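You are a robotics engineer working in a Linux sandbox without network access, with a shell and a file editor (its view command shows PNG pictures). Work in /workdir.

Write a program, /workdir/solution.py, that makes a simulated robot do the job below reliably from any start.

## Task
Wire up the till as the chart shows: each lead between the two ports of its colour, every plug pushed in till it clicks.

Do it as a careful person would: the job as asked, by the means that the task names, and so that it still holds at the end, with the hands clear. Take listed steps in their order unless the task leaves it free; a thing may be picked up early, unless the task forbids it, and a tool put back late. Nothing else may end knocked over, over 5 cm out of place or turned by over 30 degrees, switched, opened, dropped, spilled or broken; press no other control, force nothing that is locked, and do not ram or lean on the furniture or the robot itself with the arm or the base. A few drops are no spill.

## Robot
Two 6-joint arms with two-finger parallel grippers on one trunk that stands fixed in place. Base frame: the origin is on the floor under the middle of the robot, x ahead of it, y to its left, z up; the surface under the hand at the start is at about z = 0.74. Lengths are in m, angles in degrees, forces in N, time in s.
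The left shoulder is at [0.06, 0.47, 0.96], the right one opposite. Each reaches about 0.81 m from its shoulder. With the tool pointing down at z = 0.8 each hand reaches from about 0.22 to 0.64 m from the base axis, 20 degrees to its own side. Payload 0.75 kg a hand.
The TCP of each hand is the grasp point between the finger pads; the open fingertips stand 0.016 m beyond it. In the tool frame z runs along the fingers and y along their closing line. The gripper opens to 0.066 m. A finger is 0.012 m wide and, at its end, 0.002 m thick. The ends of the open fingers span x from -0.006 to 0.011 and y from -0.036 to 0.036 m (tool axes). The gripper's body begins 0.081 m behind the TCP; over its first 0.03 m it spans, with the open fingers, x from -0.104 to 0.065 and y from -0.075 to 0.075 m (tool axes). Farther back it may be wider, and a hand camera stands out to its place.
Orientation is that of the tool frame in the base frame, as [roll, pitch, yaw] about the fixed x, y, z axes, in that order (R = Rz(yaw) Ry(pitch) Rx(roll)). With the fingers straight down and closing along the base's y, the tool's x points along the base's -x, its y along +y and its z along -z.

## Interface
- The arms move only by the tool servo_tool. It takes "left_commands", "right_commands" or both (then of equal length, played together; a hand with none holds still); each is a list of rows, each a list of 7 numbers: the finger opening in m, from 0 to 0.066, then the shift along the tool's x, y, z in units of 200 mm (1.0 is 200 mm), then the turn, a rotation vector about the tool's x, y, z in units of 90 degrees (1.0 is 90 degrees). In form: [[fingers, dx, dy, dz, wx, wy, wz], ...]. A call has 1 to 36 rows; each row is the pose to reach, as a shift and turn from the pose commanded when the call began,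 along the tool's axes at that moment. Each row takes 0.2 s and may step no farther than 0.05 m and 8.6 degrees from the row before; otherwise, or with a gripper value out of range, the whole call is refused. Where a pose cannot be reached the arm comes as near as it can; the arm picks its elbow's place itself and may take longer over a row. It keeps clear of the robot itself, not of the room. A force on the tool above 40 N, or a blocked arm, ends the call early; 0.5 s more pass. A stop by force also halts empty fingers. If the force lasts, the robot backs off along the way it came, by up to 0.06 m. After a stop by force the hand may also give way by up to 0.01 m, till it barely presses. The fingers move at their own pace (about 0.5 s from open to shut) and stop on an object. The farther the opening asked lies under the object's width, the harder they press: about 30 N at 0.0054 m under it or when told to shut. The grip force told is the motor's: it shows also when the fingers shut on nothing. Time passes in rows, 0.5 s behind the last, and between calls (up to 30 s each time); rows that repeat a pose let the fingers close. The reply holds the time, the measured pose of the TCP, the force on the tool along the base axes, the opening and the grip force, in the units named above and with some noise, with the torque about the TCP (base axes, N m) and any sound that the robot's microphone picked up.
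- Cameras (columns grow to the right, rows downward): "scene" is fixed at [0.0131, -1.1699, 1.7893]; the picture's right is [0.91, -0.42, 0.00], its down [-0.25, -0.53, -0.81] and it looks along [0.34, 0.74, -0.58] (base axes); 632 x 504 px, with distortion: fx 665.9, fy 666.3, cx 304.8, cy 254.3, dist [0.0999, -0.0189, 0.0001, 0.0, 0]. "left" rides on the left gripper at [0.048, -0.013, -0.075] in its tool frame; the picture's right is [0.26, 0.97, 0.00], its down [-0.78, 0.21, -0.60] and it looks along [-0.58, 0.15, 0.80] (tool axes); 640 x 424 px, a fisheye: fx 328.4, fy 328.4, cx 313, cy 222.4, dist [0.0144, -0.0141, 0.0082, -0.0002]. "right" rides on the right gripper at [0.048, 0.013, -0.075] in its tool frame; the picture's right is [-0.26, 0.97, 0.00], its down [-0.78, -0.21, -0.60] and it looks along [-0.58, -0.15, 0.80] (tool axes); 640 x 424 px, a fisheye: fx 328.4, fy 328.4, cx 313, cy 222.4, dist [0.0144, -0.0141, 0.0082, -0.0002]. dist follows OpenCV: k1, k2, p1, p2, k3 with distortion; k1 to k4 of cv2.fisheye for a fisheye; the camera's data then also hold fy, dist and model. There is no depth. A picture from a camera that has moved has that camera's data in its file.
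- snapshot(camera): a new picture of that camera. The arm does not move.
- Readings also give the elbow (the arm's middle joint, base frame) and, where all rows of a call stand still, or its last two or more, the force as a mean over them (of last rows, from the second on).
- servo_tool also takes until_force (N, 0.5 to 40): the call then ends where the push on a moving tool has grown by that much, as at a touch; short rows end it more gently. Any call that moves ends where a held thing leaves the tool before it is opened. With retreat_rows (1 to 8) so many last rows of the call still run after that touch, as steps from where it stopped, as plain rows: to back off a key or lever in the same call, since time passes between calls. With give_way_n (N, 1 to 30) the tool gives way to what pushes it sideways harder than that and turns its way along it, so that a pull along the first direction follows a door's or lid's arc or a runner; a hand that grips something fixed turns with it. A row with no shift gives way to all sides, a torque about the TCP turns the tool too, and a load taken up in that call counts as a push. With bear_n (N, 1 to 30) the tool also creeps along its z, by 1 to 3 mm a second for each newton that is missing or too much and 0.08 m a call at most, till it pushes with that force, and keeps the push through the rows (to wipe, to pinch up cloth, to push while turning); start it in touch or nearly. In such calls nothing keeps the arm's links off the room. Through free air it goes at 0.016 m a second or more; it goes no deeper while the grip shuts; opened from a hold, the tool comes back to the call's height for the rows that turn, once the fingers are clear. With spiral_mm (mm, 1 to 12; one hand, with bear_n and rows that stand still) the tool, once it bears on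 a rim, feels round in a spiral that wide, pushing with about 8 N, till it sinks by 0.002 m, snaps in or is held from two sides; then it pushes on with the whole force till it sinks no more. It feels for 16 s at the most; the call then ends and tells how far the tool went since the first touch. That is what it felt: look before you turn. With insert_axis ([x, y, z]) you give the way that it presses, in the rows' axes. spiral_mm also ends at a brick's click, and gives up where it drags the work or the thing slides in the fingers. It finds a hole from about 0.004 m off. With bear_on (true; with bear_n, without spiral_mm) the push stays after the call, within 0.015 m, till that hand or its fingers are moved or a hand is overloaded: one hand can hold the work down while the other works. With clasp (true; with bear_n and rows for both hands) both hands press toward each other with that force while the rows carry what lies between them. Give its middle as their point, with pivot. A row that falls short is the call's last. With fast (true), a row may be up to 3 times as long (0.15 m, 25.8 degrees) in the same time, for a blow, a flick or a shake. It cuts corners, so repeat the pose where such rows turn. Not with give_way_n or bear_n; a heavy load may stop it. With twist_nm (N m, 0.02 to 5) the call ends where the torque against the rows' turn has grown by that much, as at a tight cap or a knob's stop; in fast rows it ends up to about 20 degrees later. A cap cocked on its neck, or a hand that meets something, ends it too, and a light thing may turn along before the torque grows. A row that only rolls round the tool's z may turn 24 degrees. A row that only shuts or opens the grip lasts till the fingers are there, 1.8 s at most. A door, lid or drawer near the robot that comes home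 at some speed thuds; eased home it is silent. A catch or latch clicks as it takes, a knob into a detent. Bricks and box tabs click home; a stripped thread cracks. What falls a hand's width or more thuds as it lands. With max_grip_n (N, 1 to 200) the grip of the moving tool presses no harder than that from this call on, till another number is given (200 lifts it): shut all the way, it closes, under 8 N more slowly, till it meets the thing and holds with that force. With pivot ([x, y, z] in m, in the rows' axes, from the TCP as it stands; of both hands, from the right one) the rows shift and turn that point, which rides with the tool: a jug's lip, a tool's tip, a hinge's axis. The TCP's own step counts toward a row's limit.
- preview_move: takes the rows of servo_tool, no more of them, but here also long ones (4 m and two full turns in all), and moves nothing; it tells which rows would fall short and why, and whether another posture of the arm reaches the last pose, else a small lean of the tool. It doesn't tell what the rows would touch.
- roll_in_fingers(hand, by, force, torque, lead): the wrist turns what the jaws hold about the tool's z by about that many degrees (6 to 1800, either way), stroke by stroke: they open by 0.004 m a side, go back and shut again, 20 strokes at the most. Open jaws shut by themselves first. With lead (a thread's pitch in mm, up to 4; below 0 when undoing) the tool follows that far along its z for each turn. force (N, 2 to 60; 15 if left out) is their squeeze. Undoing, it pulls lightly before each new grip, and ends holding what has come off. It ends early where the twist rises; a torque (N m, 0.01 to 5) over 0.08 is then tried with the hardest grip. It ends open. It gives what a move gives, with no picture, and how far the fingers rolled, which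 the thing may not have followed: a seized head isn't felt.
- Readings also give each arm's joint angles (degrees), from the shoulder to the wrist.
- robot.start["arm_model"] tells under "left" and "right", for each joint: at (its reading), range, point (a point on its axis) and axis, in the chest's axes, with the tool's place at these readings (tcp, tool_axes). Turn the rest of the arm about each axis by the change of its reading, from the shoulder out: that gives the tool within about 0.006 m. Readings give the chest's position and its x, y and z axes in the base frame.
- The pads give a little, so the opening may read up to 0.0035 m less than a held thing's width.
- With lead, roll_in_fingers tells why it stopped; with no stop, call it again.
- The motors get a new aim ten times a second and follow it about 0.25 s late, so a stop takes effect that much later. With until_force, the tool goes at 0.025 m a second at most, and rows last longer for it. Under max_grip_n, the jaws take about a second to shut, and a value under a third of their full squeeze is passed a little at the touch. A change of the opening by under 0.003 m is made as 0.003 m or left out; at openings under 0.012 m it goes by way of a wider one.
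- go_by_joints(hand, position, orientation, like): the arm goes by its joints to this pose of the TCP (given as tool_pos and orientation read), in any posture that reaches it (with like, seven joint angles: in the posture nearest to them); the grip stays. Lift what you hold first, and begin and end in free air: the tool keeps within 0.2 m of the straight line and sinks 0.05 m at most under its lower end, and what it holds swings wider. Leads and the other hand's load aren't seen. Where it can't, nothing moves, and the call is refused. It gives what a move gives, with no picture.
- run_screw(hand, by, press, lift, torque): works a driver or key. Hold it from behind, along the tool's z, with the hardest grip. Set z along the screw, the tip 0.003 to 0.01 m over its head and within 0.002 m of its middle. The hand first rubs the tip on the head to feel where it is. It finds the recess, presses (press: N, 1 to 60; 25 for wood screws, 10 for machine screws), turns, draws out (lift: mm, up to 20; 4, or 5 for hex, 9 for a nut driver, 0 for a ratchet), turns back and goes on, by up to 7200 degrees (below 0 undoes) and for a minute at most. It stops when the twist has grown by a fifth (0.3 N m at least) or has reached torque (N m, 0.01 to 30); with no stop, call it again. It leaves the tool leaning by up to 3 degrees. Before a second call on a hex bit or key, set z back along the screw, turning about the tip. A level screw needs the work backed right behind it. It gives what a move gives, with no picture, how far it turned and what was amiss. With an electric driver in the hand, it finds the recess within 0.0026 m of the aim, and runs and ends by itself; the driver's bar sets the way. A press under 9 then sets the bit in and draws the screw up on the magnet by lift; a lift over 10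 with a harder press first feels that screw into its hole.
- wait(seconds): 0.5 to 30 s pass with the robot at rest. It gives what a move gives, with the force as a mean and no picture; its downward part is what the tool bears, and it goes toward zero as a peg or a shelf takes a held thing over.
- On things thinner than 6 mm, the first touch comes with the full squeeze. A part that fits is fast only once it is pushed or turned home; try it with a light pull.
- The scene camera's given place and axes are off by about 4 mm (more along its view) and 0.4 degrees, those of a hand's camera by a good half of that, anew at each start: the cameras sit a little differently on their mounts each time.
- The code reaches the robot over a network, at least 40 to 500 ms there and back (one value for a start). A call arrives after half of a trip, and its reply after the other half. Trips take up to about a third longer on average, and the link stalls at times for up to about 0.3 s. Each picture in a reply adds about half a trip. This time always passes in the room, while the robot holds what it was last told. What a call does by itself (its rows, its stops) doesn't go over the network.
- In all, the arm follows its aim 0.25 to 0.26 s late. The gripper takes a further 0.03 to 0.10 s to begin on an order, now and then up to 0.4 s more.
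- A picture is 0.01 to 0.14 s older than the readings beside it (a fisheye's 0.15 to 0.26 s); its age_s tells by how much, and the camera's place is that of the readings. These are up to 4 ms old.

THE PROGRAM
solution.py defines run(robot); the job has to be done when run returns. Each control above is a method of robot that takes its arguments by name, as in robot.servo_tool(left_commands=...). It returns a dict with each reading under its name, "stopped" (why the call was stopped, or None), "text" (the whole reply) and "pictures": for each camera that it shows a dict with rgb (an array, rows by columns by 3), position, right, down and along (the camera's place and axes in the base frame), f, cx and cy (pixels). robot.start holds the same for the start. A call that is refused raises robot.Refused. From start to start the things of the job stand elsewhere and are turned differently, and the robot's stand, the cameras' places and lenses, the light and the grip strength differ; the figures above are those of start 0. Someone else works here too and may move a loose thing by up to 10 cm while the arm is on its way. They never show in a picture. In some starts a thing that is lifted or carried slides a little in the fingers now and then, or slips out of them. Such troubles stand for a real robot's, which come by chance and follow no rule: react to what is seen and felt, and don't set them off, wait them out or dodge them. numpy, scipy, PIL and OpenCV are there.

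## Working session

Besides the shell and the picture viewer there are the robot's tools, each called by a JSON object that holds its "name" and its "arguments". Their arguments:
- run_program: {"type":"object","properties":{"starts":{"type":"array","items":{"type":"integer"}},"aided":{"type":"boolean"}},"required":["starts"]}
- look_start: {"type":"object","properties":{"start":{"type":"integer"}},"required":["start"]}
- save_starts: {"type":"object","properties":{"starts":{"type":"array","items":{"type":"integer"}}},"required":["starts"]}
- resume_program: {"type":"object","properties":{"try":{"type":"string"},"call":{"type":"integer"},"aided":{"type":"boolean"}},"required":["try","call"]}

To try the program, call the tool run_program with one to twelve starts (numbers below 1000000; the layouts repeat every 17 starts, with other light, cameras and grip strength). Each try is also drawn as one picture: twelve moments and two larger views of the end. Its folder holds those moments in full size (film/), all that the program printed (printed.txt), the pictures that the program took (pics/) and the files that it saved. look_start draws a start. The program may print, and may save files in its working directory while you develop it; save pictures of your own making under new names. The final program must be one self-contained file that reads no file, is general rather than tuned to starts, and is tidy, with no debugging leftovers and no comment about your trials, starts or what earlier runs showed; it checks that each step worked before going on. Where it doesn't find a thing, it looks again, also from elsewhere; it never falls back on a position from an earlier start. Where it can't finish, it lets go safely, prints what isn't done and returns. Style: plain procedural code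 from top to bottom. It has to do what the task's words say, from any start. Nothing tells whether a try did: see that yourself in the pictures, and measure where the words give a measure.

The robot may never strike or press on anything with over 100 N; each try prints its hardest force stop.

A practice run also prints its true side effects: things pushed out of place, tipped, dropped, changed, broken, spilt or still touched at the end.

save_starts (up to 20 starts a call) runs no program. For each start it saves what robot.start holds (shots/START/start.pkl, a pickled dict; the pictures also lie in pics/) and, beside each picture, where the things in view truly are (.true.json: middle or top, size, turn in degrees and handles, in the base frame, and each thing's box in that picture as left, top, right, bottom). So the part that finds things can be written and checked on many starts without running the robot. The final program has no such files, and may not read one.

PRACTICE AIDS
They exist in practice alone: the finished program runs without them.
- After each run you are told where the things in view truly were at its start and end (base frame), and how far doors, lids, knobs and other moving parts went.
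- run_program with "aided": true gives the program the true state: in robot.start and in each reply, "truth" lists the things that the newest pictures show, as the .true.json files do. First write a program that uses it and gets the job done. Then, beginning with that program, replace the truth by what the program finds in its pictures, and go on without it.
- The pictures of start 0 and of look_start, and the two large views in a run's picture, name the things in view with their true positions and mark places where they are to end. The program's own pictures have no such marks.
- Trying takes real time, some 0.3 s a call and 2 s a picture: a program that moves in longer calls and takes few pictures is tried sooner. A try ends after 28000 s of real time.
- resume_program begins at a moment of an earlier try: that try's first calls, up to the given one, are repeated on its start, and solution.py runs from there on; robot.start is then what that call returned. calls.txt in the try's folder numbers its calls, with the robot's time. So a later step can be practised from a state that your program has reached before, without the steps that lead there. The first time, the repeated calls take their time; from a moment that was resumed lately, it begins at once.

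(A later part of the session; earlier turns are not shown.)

View /workdir/out/a.png

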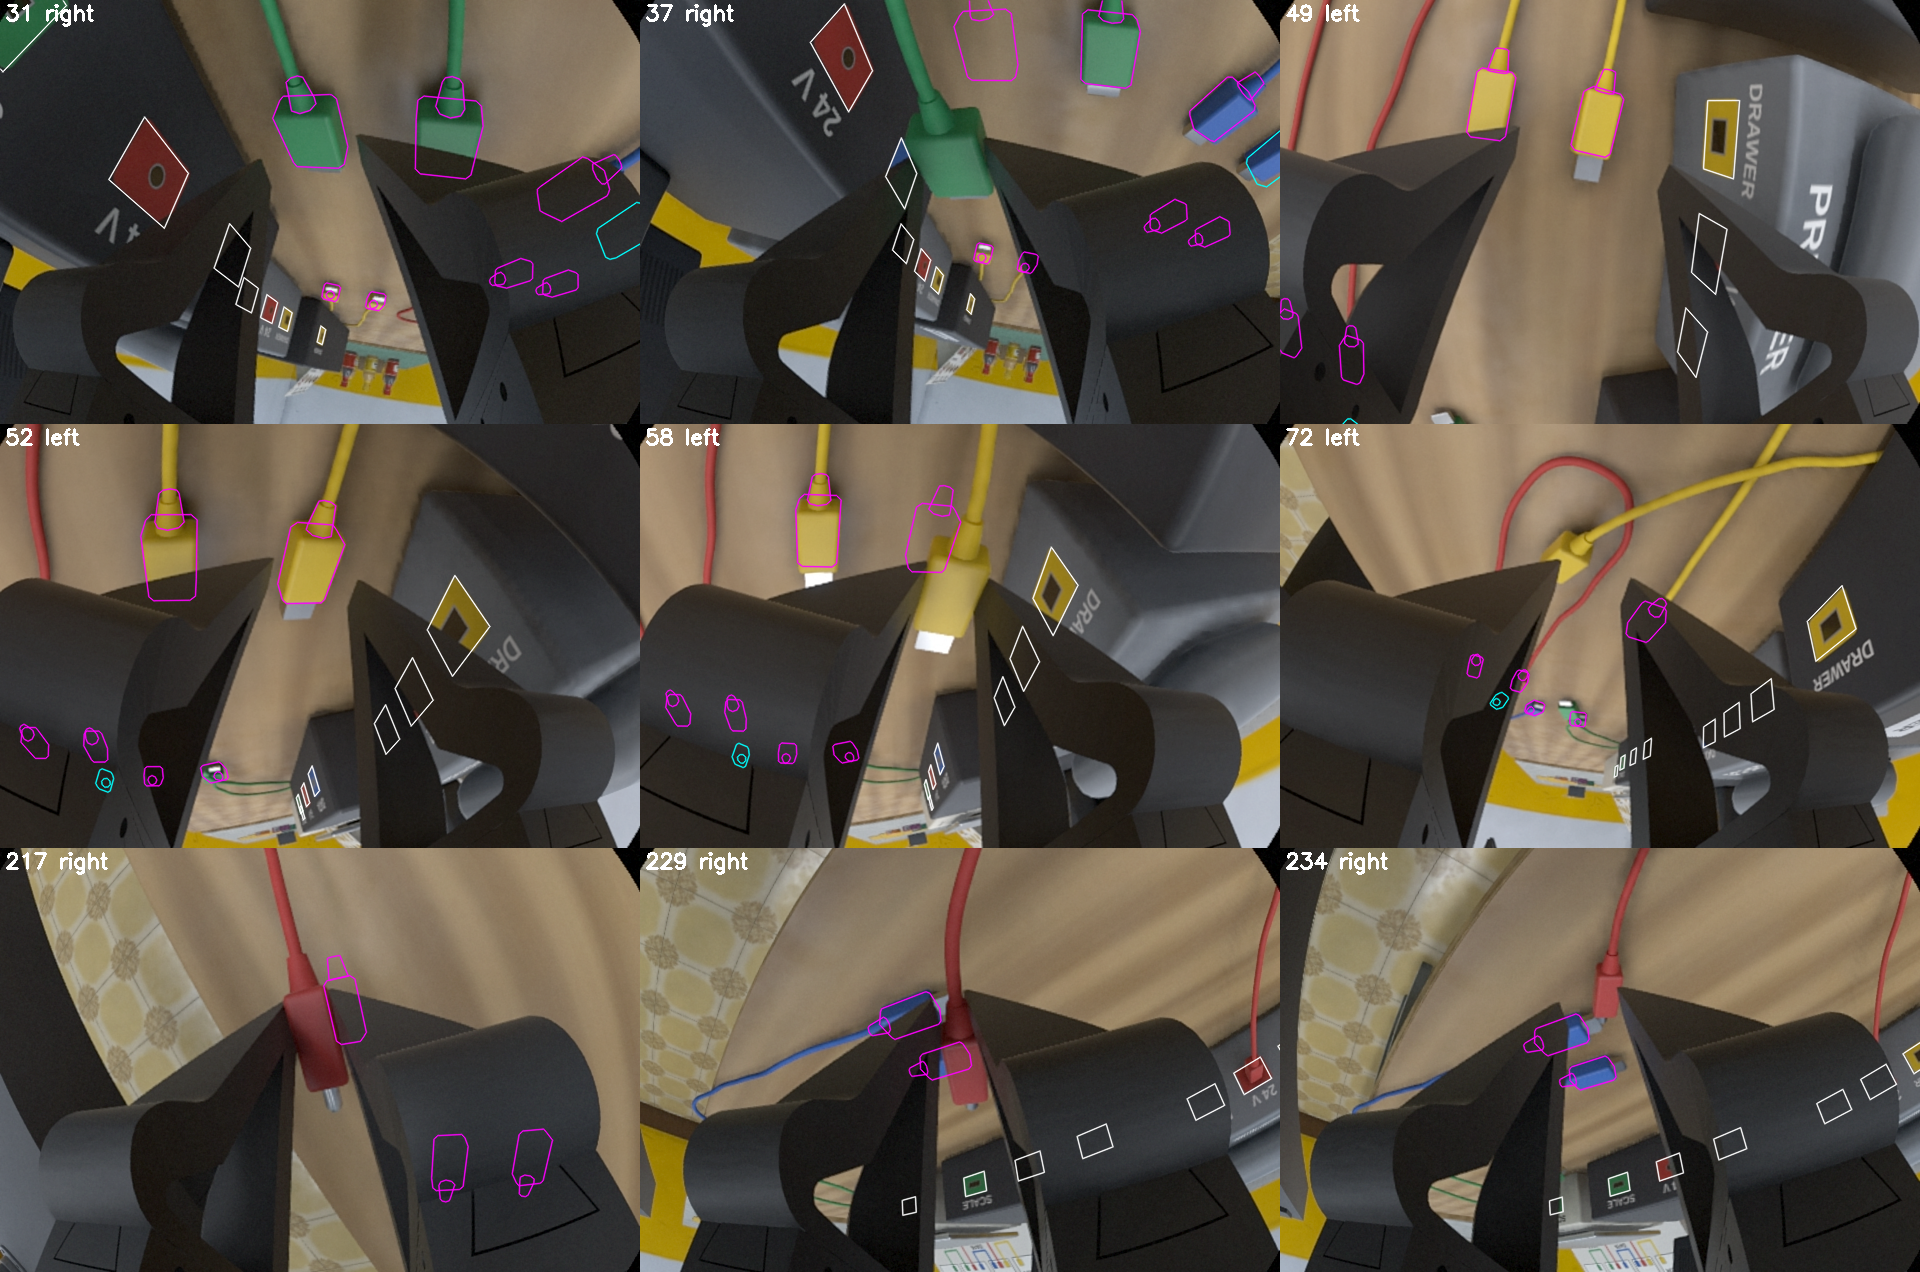

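```bash
cd /workdir; wc -l src/*; cat src/a_head.py src/b_vision.py
```

```text
  240 src/a_head.py
  373 src/b_vision.py
  125 src/c_motion.py
  260 src/d_world.py
  316 src/e_plan.py
  501 src/f_act.py
   80 src/g_main.py
 1895 total
"""Wire up the till: each of the four leads goes between the two ports of its colour."""
import itertools

import cv2
import numpy as np
from scipy import ndimage
from scipy.optimize import least_squares
from scipy.sparse.csgraph import dijkstra
from scipy.spatial.distance import cdist
from scipy.spatial.transform import Rotation

HANDS = ("left", "right")
COLOURS = ("yellow", "red", "blue", "green")
TABLE_Z = 0.74
PORT_Z = 0.7853
RAD = np.pi / 180

# A plug's frame lies in the middle of its body: x toward the tip, y across its wide side.
BODY = {"yellow": (0.015, 0.0085, 0.0065), "red": (0.015, 0.0065, 0.0065),
        "blue": (0.015, 0.0085, 0.0065), "green": (0.015, 0.0105, 0.0065)}
TIP = {"yellow": 0.013, "red": 0.010, "blue": 0.009, "green": 0.009}
ROUNDING = 0.0023
BOOT = (0.010, 0.0046, 0.003)  # length, radius at the body, radius at the cord
BY_BOOT = -0.022  # where along a plug the fingers take it by its boot
BY_CORD = -0.045  # and by its cord, to leave its body free for the other hand
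PEEK = 0.045  # the opening at which the camera sees well between the fingers
CORD_WIDTHS = (0.0008, 0.011)  # between what openings the fingers hold a cord
THICKNESS = {"yellow": 0.004, "red": 0.00375, "blue": 0.00375, "green": 0.00375}  # of the cords, as they show in pictures
CORD_END = np.array([-0.035, 0, 0])  # where the cord begins to bend behind a plug
LOOP = 0.28  # how far the loop of a loose lead lies behind its plugs

# A port's frame lies in the middle of its coloured plate: x into the device, z up.
PLATE = (0.01485, 0.01085, 0.0036)  # half width, half height, corner radius
HOLE = {"yellow": (0.0073, 0.0054, 0.0002), "red": (0.0038, 0.0039, 0.0037),
        "blue": (0.0073, 0.0037, 0.0002), "green": (0.0084, 0.0038, 0.0002)}

# The devices from left to right, as on the chart. Ports: how far left of the middle of the face they lie.
# Boxes: from and to behind the face, half width, top. Push: how many newtons the device takes without sliding.
DEVICES = {"cash drawer": {"ports": {"yellow": -0.085}, "push": 16, "boxes": [(0, 0.285, 0.125, 0.83)]},
           "printer": {"ports": {"yellow": 0.05, "red": 0.0, "blue": -0.05}, "push": 8.5,
                       "boxes": [(0, 0.18, 0.08, 0.825), (0.032, 0.15, 0.066, 0.865)]},
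           "till": {"ports": {"blue": 0.07, "red": 0.0, "green": -0.07}, "push": 16,
                    "boxes": [(0, 0.2, 0.12, 0.822), (0.115, 0.2, 0.12, 1.0)]},
           "scale": {"ports": {"green": 0.055}, "push": 12, "boxes": [(0, 0.2, 0.105, 0.836)]}}
DECK = (0.174, 0.838)  # front edge and top of the deck that carries the arms

WOOD = np.array([130.0, 104.0, 72.0])
HUE = {"yellow": (41, 66, 0.55), "red": (-18, 13, 0.42),  # from, to, least saturation
       "blue": (197, 240, 0.42), "green": (110, 165, 0.36)}
TINT = {"yellow": (0, 1, -1.2), "red": (1, -1.15, 0), "blue": (-0.5, -0.5, 1), "green": (-1, 1, 0)}

# By how much each joint reads beyond its aim after turning up, and after turning down.
LAG = np.array([[-0.14, -0.55, -0.42, -0.04, -0.05, -0.1], [0.14, 1.55, 0.4, 0.04, 0.22, 0.1]]) * RAD
STIFFNESS = np.array([170, 200, 370, 75, 160, 20])  # N m per radian
JOINT_RANGE = np.array([[-170, -100, 28, -110, 10, -168], [170, 67, 170, 110, 122, 168]])

PAD = np.array([0.003, 0.0, 0.012])  # the spot between the fingertips that holds a plug, in the tool's frame
FINGER_EDGE = np.array([[-0.031, 0.0076, -0.06], [0, 0, 0.016]])  # the far edge of a shut finger, as the camera sees it
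MARGIN = 5  # pixels beside a finger's edge that are not trusted
# Points on the outside of the gripper's rail, far block, camera and wrist, in the tool's frame.
GRIPPER = np.array([*itertools.product((-0.024, 0, 0.022), np.linspace(-0.075, 0.075, 11), (-0.08, -0.1)),
                    *itertools.product((-0.104, -0.08, -0.055), (-0.023, 0, 0.023), (-0.098, -0.138)),
                    *itertools.product((0.04, 0.065), (-0.025, 0, 0.025), (-0.068, -0.09)),
                    *itertools.product((-0.03, 0.03), (-0.03, 0.03), (-0.13, -0.17, -0.21))])
# The same for a finger, its y counted from its pad, beginning with the four corners of its tip.
FINGER = np.array([(x, y, 0.016 - t) for t in (0, 0.008, 0.016, 0.024, 0.033, 0.042, 0.052, 0.063, 0.075)
                   for y in (0, min(0.002 + 0.42 * t, 0.028))
                   for x in np.linspace(-min(0.002 + 0.42 * t, 0.029), min(0.008 + 0.35 * t, 0.029), 5 if y and t else 2)])
WIGGLE = np.tile([2.2, 5.5, -2.2, -5.5], 8) * RAD  # rolling the hand to and fro, row by row
WIDE_WIGGLE = np.tile([4.5, 9, 1.8, -4.5, -9, -1.8], 5) * RAD
FINE_WIGGLE = np.tile([1.0, 2.5, -1.0, -2.5], 8) * RAD
DETOURS = ((0, 0), (0, 0.025), (0.4, 0.025), (0, 0.06), (0.6, 0.06), (1, 0.11), (1, 0.17))  # share inward, metres up
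SIDE = {"left": 1, "right": -1}
ORDER = ("yellow", "green", "red", "blue")

# Where the left hand looks from (x, y, z, heading, tilt); the right hand's posts are their mirror images.
POSTS = [(0.28, 0.03, 0.96, 0, -10), (0.31, 0.02, 0.88, -10, 20), (0.33, -0.02, 0.93, 60, 0),
         (0.33, 0.28, 0.93, -60, 0), (0.31, 0.28, 0.88, 10, 20), (0.28, 0.25, 0.96, 0, -10),
         (0.3, 0.15, 0.9, 0, 25), (0.3, 0.36, 0.92, 20, 10), (0.26, 0.15, 0.93, 30, -20), (0.33, 0.14, 0.9, -30, 0)]
# Where the tip is aimed across a port, try after try.
AIM_OFFSETS = [(0, 0), (0, 0), (0, 0.0012), (0, -0.0012), (0.0012, 0), (-0.0012, 0), (0, 0.0022), (0, -0.0022)]

ARM = {}
FACES = {}  # each device's face, as a frame like that of a port
PORTS = [{"device": name, "colour": colour, "offset": offset, "wired": False, "lost": False, "tries": 0}
         for name, device in DEVICES.items() for colour, offset in device["ports"].items()]
LOOSE = {colour: [] for colour in COLOURS}  # the plugs on the table, the latest seen first
CELL = 0.002
GRID = np.stack(np.meshgrid(np.arange(0.1, 0.7, CELL), np.arange(-0.6, 0.6, CELL), TABLE_Z + 0.002, indexing="ij"), -1)[:, :, 0]
CORDS = np.zeros(GRID.shape[:2], int)  # for each cell of the table: 0, or the number of the colour lying there
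RISES = np.zeros(GRID.shape)  # and how far above the table that cord runs
SNAGS = {colour: [] for colour in COLOURS}  # where a cord runs in under a device, and how much of it is free
ENDS = {}  # where the left and the right plug of such a lead lay at first
MISSES = []  # grips that have failed, with the pose of the plug
RESTS = []  # where plugs have been laid down
HEARD = []


# ---------------------------------------------------------------- geometry

def rot_x(a):
    c, s = np.cos(a), np.sin(a)
    return np.array([[1, 0, 0], [0, c, -s], [0, s, c]])


def rot_y(a):
    c, s = np.cos(a), np.sin(a)
    return np.array([[c, 0, s], [0, 1, 0], [-s, 0, c]])


def rot_z(a):
    c, s = np.cos(a), np.sin(a)
    return np.array([[c, -s, 0], [s, c, 0], [0, 0, 1]])


def frame(place=(0, 0, 0), turn=np.eye(3)):
    pose = np.eye(4)
    pose[:3, :3], pose[:3, 3] = turn, place
    return pose


def twist_frame(twist):
    return frame(twist[:3], cv2.Rodrigues(np.array(twist[3:], float))[0])


def frame_twist(pose):
    return np.r_[pose[:3, 3], Rotation.from_matrix(pose[:3, :3]).as_rotvec()]


def inverse(pose):
    return frame(-pose[:3, 3] @ pose[:3, :3], pose[:3, :3].T)


def shifted(pose, shift):
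    """The pose moved along the base axes."""
    return frame(pose[:3, 3] + shift, pose[:3, :3])


def apply(pose, points):
    return points @ pose[:3, :3].T + pose[:3, 3]


def heading(pose):
    return np.arctan2(pose[1, 0], pose[0, 0])


def gap(a, b):
    return np.linalg.norm(a[:3, 3] - b[:3, 3])


def unit(v):
    return v / (np.linalg.norm(v, axis=-1, keepdims=True) + 1e-12)


# ---------------------------------------------------------------- the arms' kinematics

def read_pose(reply, hand):
    turn = Rotation.from_euler("xyz", reply[hand + "_orientation"], degrees=True)
    return frame(reply[hand + "_tool_pos"], turn.as_matrix())


def camera_pose(picture):
    u, _, v = np.linalg.svd(np.array([picture["right"], picture["down"], picture["along"]]).T)
    return frame(picture["position"], u @ v)


def set_up_arm(start, hand):
    model = start["arm_model"][hand]
    shoulder, elbow, wrist = np.array(model["point"])[[1, 3, 5]]
    upper = elbow - shoulder
    arm = ARM[hand] = {
        "sign": np.sign(model["axis"][0][2]),
        "shoulder": shoulder + start["chest position"],
        "upper": np.linalg.norm(upper),
        "fore": np.linalg.norm(wrist - elbow),
        "tool": np.linalg.norm(model["tcp"] - wrist),
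        "crank": np.arctan2(np.hypot(*upper[:2]), upper[2]) - model["at"][1] * RAD,
        "errors": np.zeros(17),
        "gain": wood_gain(start["pictures"][hand]["rgb"]),
        "opening": 0.066,
        "width": 0.066,
        "load": None,
        "aim": read_pose(start, hand),
        "way": np.ones(6)}
    arm["mount"] = inverse(arm["aim"]) @ camera_pose(start["pictures"][hand])
    arm["joints"] = joints_for(hand, arm["aim"])


def pose_for(hand, q):
    arm = ARM[hand]
    s, turn = arm["sign"], rot_z(arm["sign"] * q[0])
    place = arm["shoulder"] + (turn @ rot_y(q[1] + arm["crank"]))[:, 2] * arm["upper"]
    turn = turn @ rot_y(q[1] + q[2])
    place = place + turn[:, 2] * arm["fore"]
    turn = turn @ rot_z(s * q[3]) @ rot_y(q[4]) @ rot_z(s * q[5])
    return frame(place + turn[:, 2] * arm["tool"], turn)


def joints_for(hand, pose):
    """Joint angles with the elbow up; beyond its reach the arm is stretched toward the pose."""
    arm = ARM[hand]
    s, a, b = arm["sign"], arm["upper"], arm["fore"]
    wrist = pose[:3, 3] - pose[:3, 2] * arm["tool"] - arm["shoulder"]
    waist = np.arctan2(wrist[1], wrist[0])
    bend = np.arccos(np.clip((wrist @ wrist - a * a - b * b) / (2 * a * b), -1, 1))
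    lean = np.arctan2(np.hypot(*wrist[:2]), wrist[2]) - np.arctan2(b * np.sin(bend), a + b * np.cos(bend))
    m = (rot_z(waist) @ rot_y(lean + bend)).T @ pose[:3, :3]
    return np.array([s * waist, lean - arm["crank"], bend + arm["crank"], s * np.arctan2(m[1, 2], m[0, 2]),
                     np.arccos(np.clip(m[2, 2], -1, 1)), s * np.arctan2(m[2, 1], -m[2, 0])])


def base_error(hand, errors):
    shoulder = frame(ARM[hand]["shoulder"])
    return shoulder @ twist_frame(np.r_[errors[12:], 0]) @ inverse(shoulder)


def true_tool(hand, q=None, errors=None):
    """Where the tool really is at these readings. The errors: 6 joint offsets, 6 of the camera's mount, 5 of the base."""
    q = ARM[hand]["joints"] if q is None else q
    errors = ARM[hand]["errors"] if errors is None else errors
    return base_error(hand, errors) @ pose_for(hand, q + errors[:6])


def true_camera(hand, q, errors=None):
    errors = ARM[hand]["errors"] if errors is None else errors
    return true_tool(hand, q, errors) @ ARM[hand]["mount"] @ twist_frame(errors[6:12])


def jacobian(hand, point):
    """How a point in the tool's frame moves with each joint."""
    q = ARM[hand]["joints"]
    return np.array([apply(true_tool(hand, q + d), point) - apply(true_tool(hand), point) for d in np.eye(6) * 1e-5]).T / 1e-5


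def readings_for(hand, pose):
    """What the joints read when the tool really is at this pose."""
    errors = ARM[hand]["errors"]
    return joints_for(hand, inverse(base_error(hand, errors)) @ pose) - errors[:6]


# ---------------------------------------------------------------- pictures

def wood_gain(rgb):
    """Gains for red, green and blue that give the table top its usual colour, where it is neither shaded nor washed out."""
    hue, sat, value = cv2.split(cv2.cvtColor(np.float32(rgb) / 255, cv2.COLOR_RGB2HSV))
    brown = (hue > 22) & (hue < 44) & (sat > 0.18) & (sat < 0.62)
    wood = np.float32(rgb[brown & (value > 0.65 * np.percentile(value * brown, 90)) & (value < 0.95)])
    return WOOD / WOOD[1] / np.median(wood / wood[:, 1:2], axis=0) if len(wood) > 2000 else np.ones(3)


def fisheye(lens, angle):
    k, a2 = lens["dist"], angle * angle
    return 1 + a2 * (k[0] + a2 * (k[1] + a2 * (k[2] + a2 * k[3])))


def to_rays(lens, pixels):
    flat = (pixels - [lens["cx"], lens["cy"]]) / [lens["f"], lens["fy"]]
    angle = radius = np.linalg.norm(flat, axis=-1, keepdims=True)
    for _ in range(4):
        angle = radius / fisheye(lens, angle)
    return np.concatenate([unit(flat) * np.sin(angle), np.cos(angle)], axis=-1)


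def to_pixels(lens, points):
    angle = np.arccos(np.clip(unit(points)[..., 2:], -1, 1))
    return unit(points[..., :2]) * angle * fisheye(lens, angle) * [lens["f"], lens["fy"]] + [lens["cx"], lens["cy"]]


def sample(image, pixels, outside=0.0):
    return ndimage.map_coordinates(np.float32(image), [pixels[..., 1], pixels[..., 0]], order=1, cval=outside)


def outline(image, mask, colour):
    """Points on the rim of a colour's patches, to a fraction of a pixel, with their outward directions."""
    rows, cols = np.nonzero(mask & ~ndimage.binary_erosion(mask, border_value=1))
    down, right = np.gradient(cv2.GaussianBlur(np.float32(mask), (0, 0), 1.2))
    out = -np.c_[right[rows, cols], down[rows, cols]]
    keep = np.linalg.norm(out, axis=1) > 0.08
    points, out = np.c_[cols, rows][keep].astype(float), unit(out[keep])
    tint = cv2.GaussianBlur(image @ np.float32(TINT[colour]), (0, 0), 0.6)
    steps = np.linspace(-3, 3, 13)
    for _ in range(2):
        across = sample(tint, points[:, None] + steps[:, None] * out[:, None])
        low = across[:, -3:].mean(axis=1)
        rise = np.maximum(across[:, :3].mean(axis=1) - low, 1e-3)
        share = np.clip((across - low[:, None]) / rise[:, None], -0.1, 1.1)
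        move = 0.5 * (share.sum(axis=1) - share[:, 0] / 2 - share[:, -1] / 2) - 3
        points = points + np.clip(move, -2, 2)[:, None] * out
    keep = (rise > 10) & (abs(move) < 0.7) & (points > 4).all(axis=1) & (points < np.array(mask.shape[::-1]) - 5).all(axis=1)
    return points[keep], out[keep]


def make_view(hand, picture):
    arm = ARM[hand]
    lens = {key: picture[key] for key in ("f", "fy", "cx", "cy", "dist")}
    image = np.float32(picture["rgb"] * arm["gain"])
    hue, sat, value = cv2.split(cv2.cvtColor(cv2.GaussianBlur(image, (0, 0), 0.7) / 255, cv2.COLOR_RGB2HSV))
    fading = np.where(value > 0.93, 0.85, 1)  # near white, colours turn pale and wood turns yellowish
    view = {"hand": hand, "lens": lens, "mask": {}, "edges": {}, "sat": sat, "value": value,
            "wood": (hue > 20) & (hue < np.where((fading < 1) & (sat < 0.44), 60, 46)) & (sat > 0.28 * fading) & (value > 0.12),
            "joints": joints_for(hand, camera_pose(picture) @ inverse(arm["mount"]))}
    for colour, (first, last, least) in HUE.items():
        strength = sat * value * (((hue - first) % 360 < last - first) & (sat > least * fading))
        mask = strength > np.maximum(0.07, 0.4 * cv2.dilate(strength, np.ones((11, 11))))
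        points, out = outline(image, mask, colour)
        rays = to_rays(lens, points)
< truncated lines 316-366 >
...bs(lean) - 0.0009 * depth, points, out * np.sign(lean)[:, None]


def fit(view, colour, rim, guess, spread, gates=(6, 4, 3, 2, 1.5, 1.5), start=None):
    """Moves a pose till its shape lies on the colour's outline. The spread tells how far (m) and by how
    many degrees it may be off the guess, along its own axes. Gives the pose and the length of rim matched (m)."""
    rays, outs = view["edges"][colour]
    pose = guess if start is None else start
    toward = apply(inverse(view["camera"]), pose[:3, 3])
    near = (np.linalg.norm(np.cross(rays, toward), axis=1) < 0.036) & (rays @ toward > 0)
    rays, outs = rays[near], outs[near]
    pixel = np.linalg.norm(toward) / view["lens"]["f"]
    firmness = 1 / (np.array(spread) * [1, 1, 1, RAD, RAD, RAD]) ** 2
    if len(rays) < 12:
        return pose, 0.0
    for gate in gates:
        camera = inverse(pose) @ view["camera"]
        miss, points, out = rim(colour, camera[:3, 3], rays @ camera[:3, :3].T)
        agrees = np.sum(out * (outs @ camera[:3, :3].T), axis=1) > 0.7
        weight = agrees * np.clip(1 - (miss / pixel / gate) ** 2, 0, 1) ** 2
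        rows = np.c_[out, np.cross(points, out)]
        weighted = rows.T * weight / (0.8 * pixel) ** 2
        off = frame_twist(inverse(guess) @ pose)
        pose = pose @ twist_frame(np.linalg.solve(weighted @ rows + np.diag(firmness), weighted @ miss - firmness * off))
    return pose, np.sum(weight > 0.2) * pixel


def plug_points(colour):
    """Points whose hulls make up a plug's body and its boot."""
    corners = np.array(np.meshgrid([-1, 1], [-1, 1], [-1, 1])).reshape(3, -1).T
    body = (corners[:, None] * (np.array(BODY[colour]) - 0.002 * (1 - np.eye(3)))).reshape(-1, 3)
    ring = np.array([[0, np.cos(a), np.sin(a)] for a in np.arange(8) * np.pi / 4])
    back = np.array([-BODY[colour][0], 0, 0])
    return body, np.vstack([back + ring * BOOT[1], back - [BOOT[0], 0, 0] + ring * BOOT[2]])


def lying_plug(colour, x, y, yaw, on_side):
    return frame([x, y, TABLE_Z + BODY[colour][1 if on_side else 2]], rot_z(yaw) @ rot_x(on_side * np.pi / 2))


def draw_hull(shape, pixels):
    canvas = np.zeros(shape, np.uint8)
    cv2.fillConvexPoly(canvas, cv2.convexHull(np.int32(np.round(pixels * 8))), 1, shift=3)
    return canvas


def match_plug(view, colour, spot, free):
    """The likeliest poses of a plug lying near a spot on the table, by matching its silhouette to the free mask."""
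    eye, step = view["camera"][:3, 3], 0.001
    along = unit(spot - eye)
    right = unit(np.cross(along, view["camera"][:3, 1]))
    axes = np.array([right, np.cross(along, right)])
    grid = (np.stack(np.meshgrid(np.arange(101), np.arange(101)), axis=-1) - 50) * step
    patch = sample(np.maximum(free, 0.4 * view["covered"][colour]), to_pixels(view["lens"], apply(inverse(view["camera"]), spot + grid @ axes)))
    found = []
    for on_side in (False, True)[:1 + (colour != "red")]:
        for yaw in np.arange(0, 360, 12) * RAD:
            pose = lying_plug(colour, *spot[:2], yaw, on_side)
            ways = [apply(pose, part) - eye for part in plug_points(colour)]
            body, boot = [draw_hull((71, 71), (w * ((spot - eye) @ along / (w @ along))[:, None]) @ axes.T / step + 35) for w in ways]
            whole = body | boot
            pattern = np.float32(whole) + 1.5 * (whole - body) - 0.8 * (cv2.dilate(whole, np.ones((7, 7))) - whole)
            _, score, _, best = cv2.minMaxLoc(cv2.matchTemplate(patch, np.float32(pattern), cv2.TM_CCORR))
            way = spot + (np.array(best) - 15) * step @ axes - eye
            place = eye + way * (spot[2] - eye[2]) / way[2]
            found.append((score / pattern.clip(0).sum(), on_side, lying_plug(colour, *place[:2], yaw, on_side)))
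    return sorted(found, key=lambda f: -f[0])


def plug_look(view, colour, pose):
    """How well a plug at this pose explains the picture: the share of its body and of its boot in its colour,
    and its silhouette. What another lead covers is left out of the count, up to a part."""
    mask, covered = view["mask"][colour], view["covered"][colour]
    local = inverse(view["camera"]) @ pose
    body, boot = [draw_hull(mask.shape, to_pixels(view["lens"], apply(local, part))) > 0 for part in plug_points(colour)]
    shares = [mask[part].sum() / max((part & ~covered).sum(), 0.6 * part.sum(), 1) for part in (body, boot & ~body)]
    return shares[0], shares[1] if (boot & ~body).any() else 1.0, body | boot


def find_plugs(view, colour, rough=False):
    """The plugs of a colour that lie on the table, each as a dict with its pose. Rough: the camera's pose is still in doubt."""
    bridged = cv2.morphologyEx(np.uint8(view["mask"][colour]), cv2.MORPH_CLOSE, cv2.getStructuringElement(cv2.MORPH_ELLIPSE, (21, 21)))
    free = view["mask"][colour] | (bridged > 0) & view["covered"][colour]
    eye, turn = view["camera"][:3, 3], view["camera"][:3, :3]
    thickness = cv2.distanceTransform(np.uint8(free), cv2.DIST_L2, 5)
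    rows, cols = np.nonzero((thickness > 2.5) & (thickness >= cv2.dilate(thickness, np.ones((7, 7)))))
    rays = to_rays(view["lens"], np.c_[cols, rows].astype(float)) @ turn.T
    depth = (TABLE_Z + 0.0065 - eye[2]) / np.minimum(rays[:, 2], -1e-3)
    spots, radius = eye + rays * depth[:, None], thickness[rows, cols] * depth / view["lens"]["f"]
    likely = (radius > 0.0042) & (radius < 0.017) & (depth < 0.5) & (rays[:, 2] < -0.3) & (spots[:, 0] < 0.72)
    spread = (0.02, 0.02, 0.02, 4, 4, 20) if rough else (0.01, 0.01, 0.002, 4, 3, 20)
    plugs, tried = [], []
    for i in sorted(np.nonzero(likely)[0], key=lambda i: -radius[i]):
        if not free[rows[i], cols[i]] or any(np.linalg.norm(spots[i] - t) < 0.012 for t in tried):
            continue
        tried.append(spots[i])
        matches, fits = match_plug(view, colour, spots[i], free), []
        for score, on_side, guess in matches:
            if score < max(0.5, matches[0][0] - 0.12) or len(fits) == 4:
                break
            if any(on_side == f["on_side"] and guess[:3, 0] @ f["pose"][:3, 0] > 0.8 for f in fits):
                continue
            order = [0, 2, 1, 3, 5, 4] if on_side else range(6)
            pose, rim = fit(view, colour, plug_rim, guess, np.array(spread)[order])
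            body, boot, shape = plug_look(view, colour, pose)
            shown = 1 - min(0.35, (view["covered"][colour] & shape).sum() / max(shape.sum(), 1))
            off = abs(pose[2, 3] - guess[2, 3]) / spread[2]
            fits.append({"colour": colour, "pose": pose, "on_side": on_side, "rim": rim, "filled": body, "shown": shown, "shape": shape,
                         "merit": rim / 0.11 + body + 0.5 * boot - 0.02 * off ** 2 - 0.04 * on_side})
        best = max(fits, key=lambda f: f["merit"], default=None)
        if best and min(best["rim"] / 0.045, best["filled"] / 0.7, free[best["shape"]].mean() / 0.6) > best["shown"]:
            shape = best.pop("shape")
            free &= ~shape
            around = ndimage.binary_dilation(shape, iterations=6) & ~ndimage.binary_dilation(shape, iterations=2)
            if (view["wood"] | view["covered"][colour])[around].mean() > 0.35:
                plugs.append(best)
    return plugs


def raised_cord(view, colour):
    """Points along a colour's cord where it runs through the air near by. How thick it looks tells how far off it is."""
    rays, outs = view["edges"][colour]
    near = -0.26 * rays @ view["camera"][2, :3] > view["camera"][2, 3] - TABLE_Z
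    rays, outs = rays[near], outs[near]
    apart = cdist(rays, rays)
    facing = (outs @ outs.T < -0.93) & (apart ** 2 - (outs @ rays.T) ** 2 < (1.2 / view["lens"]["f"]) ** 2) & (outs @ rays.T < -0.006)
    pairs = [(i, np.where(facing[i], apart[i], np.inf).argmin()) for i in np.nonzero(facing.any(axis=1))[0]]
    points = apply(view["camera"], np.array([unit(rays[i] + rays[j]) * THICKNESS[colour] / apart[i, j] for i, j in pairs]).reshape(-1, 3))
    points = points[(abs(points[:, 2] - TABLE_Z - 0.035) < 0.021) & (np.linalg.norm(points - view["camera"][:3, 3], axis=1) < 0.19)]
    return points[(cdist(points, points) < 0.004).sum(axis=1) > 10]


def find_ports(view, colour, rough=False):
    """The poses of the empty ports of a colour that are wholly in sight."""
    eye, turn = view["camera"][:3, 3], view["camera"][:3, :3]
    labels, _ = ndimage.label(view["mask"][colour])
    ports = []
    for label, box in enumerate(ndimage.find_objects(labels), 1):
        patch = labels[box] == label
        if not 80 < patch.sum() < 12000:
            continue
        pixels = np.argwhere(patch)[:, ::-1] + [box[1].start, box[0].start]
        hull = cv2.convexHull(np.int32(pixels))
        area = cv2.contourArea(hull) + cv2.arcLength(hull, True) / 2
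        ray = turn @ to_rays(view["lens"], pixels.mean(axis=0))
        if patch.sum() < 0.5 * area or ray[0] < 0.2:
            continue
        fits = []
        for yaw in (0, -25 * RAD, 25 * RAD):
            facing = max(ray @ rot_z(yaw)[:, 0], 0.1)
            place = eye + ray * view["lens"]["f"] * np.sqrt(4 * PLATE[0] * PLATE[1] * facing / area)
            if abs(place[2] - PORT_Z) > 0.06 or not 0.3 < place[0] < 0.75:
                continue
            if not rough:
                place = eye + ray * (PORT_Z - eye[2]) / ray[2] if ray[2] < -0.25 else place
            spread = (0.03, 0.03, 0.03, 4, 4, 15) if rough else (0.02, 0.02, 0.002, 0.3, 0.3, 15)
            pose, rim = fit(view, colour, plate_rim, frame(place, rot_z(yaw)), spread, (8, 5, 3, 2, 1.5, 1.5))
            whole = (cv2.arcLength(hull, True) + 2 * np.sqrt(np.pi * max(area - patch.sum(), 0))) * gap(pose, view["camera"]) / view["lens"]["f"]
            fits.append((rim / whole, pose))
        share, pose = max(fits, key=lambda f: f[0], default=(0, None))
        if share > 0.55 and abs(pose[2, 3] - PORT_Z) < (0.04 if rough else 0.008) and plate_look(view, colour, pose):
            ports.append(pose)
    return ports


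def plate_look(view, colour, pose):
    """Whether the picture shows this colour all over the plate, faintly at most in its hole, and not around it."""
    grid = np.array(np.meshgrid(np.linspace(-0.018, 0.018, 25), np.linspace(-0.014, 0.014, 21))).reshape(2, -1).T
    pixels = to_pixels(view["lens"], apply(inverse(view["camera"]) @ pose, np.c_[np.zeros(len(grid)), grid]))
    seen = sample(view["mask"][colour], pixels)
    strength = seen * sample(view["sat"] * view["value"], pixels)
    distance, hole = plate_distance(colour, grid), box_distance(grid, HOLE[colour][:2], HOLE[colour][2]) < -0.0015
    plate, around = distance < -0.0015, (distance > 0.0015) & ~hole
    return seen[plate].mean() > 0.88 and strength[hole].mean() < 0.65 * strength[plate].mean() and seen[around].mean() < 0.25


# ---------------------------------------------------------------- calibration

def group_sightings(views, rough):
    """Gathers what the views show into landmarks: (height, [(view, place in its camera's frame), ...])."""
    marks = []
    for view in views:
        view["camera"] = true_camera(view["hand"], view["joints"])
        for colour in COLOURS:
            sights = [("port", PORT_Z, pose) for pose in find_ports(view, colour, rough)]
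            sights += [("plug", TABLE_Z + BODY[colour][1 if p["on_side"] else 2], p["pose"])
                       for p in find_plugs(view, colour, rough) if p["filled"] > 0.88 and p["rim"] > 0.07]
            for kind, height, pose in sights:
                sight = (view, apply(inverse(view["camera"]), pose[:3, 3]))
                marks.append({"kind": (kind, colour), "height": height, "sights": [sight]})
    return marks


def mark_place(mark):
    return np.median([apply(true_camera(view["hand"], view["joints"]), local) for view, local in mark["sights"]], axis=0)


def merge_marks(marks, reach):
    """Joins sightings of one kind from different views, the nearest first."""
    marks = [dict(mark, place=mark_place(mark)) for mark in marks]
    while True:
        pairs = [(np.linalg.norm(a["place"] - b["place"]) / reach[a["kind"][0]], i, j)
                 for i, a in enumerate(marks) for j, b in enumerate(marks[:i])
                 if a["kind"] == b["kind"] and not any(u is v for u, _ in a["sights"] for v, _ in b["sights"])]
        if not pairs or min(pairs)[0] > 1:
            return marks
        _, i, j = min(pairs)
        other = marks.pop(i)
        marks[j]["sights"] = marks[j]["sights"] + other["sights"]
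        marks[j]["place"] = mark_place(marks[j])


def adjust(views, marks):
    """Finds the arms' errors that make all sightings of each landmark agree."""
    spread = np.r_[np.array([1, 0.7, 0.7, 3, 2, 3]) * RAD, [0.0012] * 3, [0.2 * RAD] * 3, [0.003] * 3, [0.4 * RAD] * 2]
    sights = [(k, next(i for i, v in enumerate(views) if v is view), local)
              for k, mark in enumerate(marks) for view, local in mark["sights"]]
    which, where, local = (np.array(column) for column in zip(*sights))
    heights = np.array([mark["height"] for mark in marks])
    sure = np.array([0.0005 if mark["kind"][0] == "port" else 0.001 for mark in marks])
    ranges = np.linalg.norm(local, axis=1, keepdims=True)
    ways = local / ranges

    def misfit(x):
        errors = dict(zip(HANDS, x.reshape(2, -1) * spread))
        cameras = np.array([true_camera(v["hand"], v["joints"], errors[v["hand"]]) for v in views])[where]
        places = np.einsum("nij,nj->ni", cameras[:, :3, :3], local) + cameras[:, :3, 3]
        along = np.einsum("nij,nj->ni", cameras[:, :3, :3], ways)
        outer = along[:, :, None] * along[:, None, :]
        root = (np.eye(3) - outer) / (0.0003 + 0.0015 * ranges[..., None]) + outer / (0.15 * ranges[..., None] ** 2)
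        info, pull = np.zeros((len(marks), 3, 3)), np.zeros((len(marks), 3))
        info[:, 2, 2], pull[:, 2] = 1 / sure ** 2, heights / sure ** 2
        np.add.at(info, which, root @ root)
        np.add.at(pull, which, np.einsum("nij,nj->ni", root @ root, places))
        best = np.linalg.solve(info, pull[..., None])[..., 0]
        return np.r_[np.einsum("nij,nj->ni", root, places - best[which]).ravel(), (best[:, 2] - heights) / sure, x]

    x = np.concatenate([ARM[hand]["errors"] / spread for hand in HANDS])
    for loss in ("soft_l1", "cauchy"):
        x = least_squares(misfit, x, loss=loss, f_scale=2.0, max_nfev=25).x
    for hand, errors in zip(HANDS, x.reshape(2, -1) * spread):
        ARM[hand]["errors"] = errors


def calibrate(views):
    """Works out the arms' errors from the plugs and ports in the views. Gives the landmarks."""
    sightings = group_sightings(views, True)
    adjust(views, sightings)
    adjust(views, merge_marks(sightings, {"port": 0.05, "plug": 0.015}))
    adjust(views, merge_marks(sightings, {"port": 0.03, "plug": 0.012}))
    marks = merge_marks(group_sightings(views, False), {"port": 0.02, "plug": 0.008})
    adjust(views, marks)
    for view in views:
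        view["camera"] = true_camera(view["hand"], view["joints"])
    return marks
```

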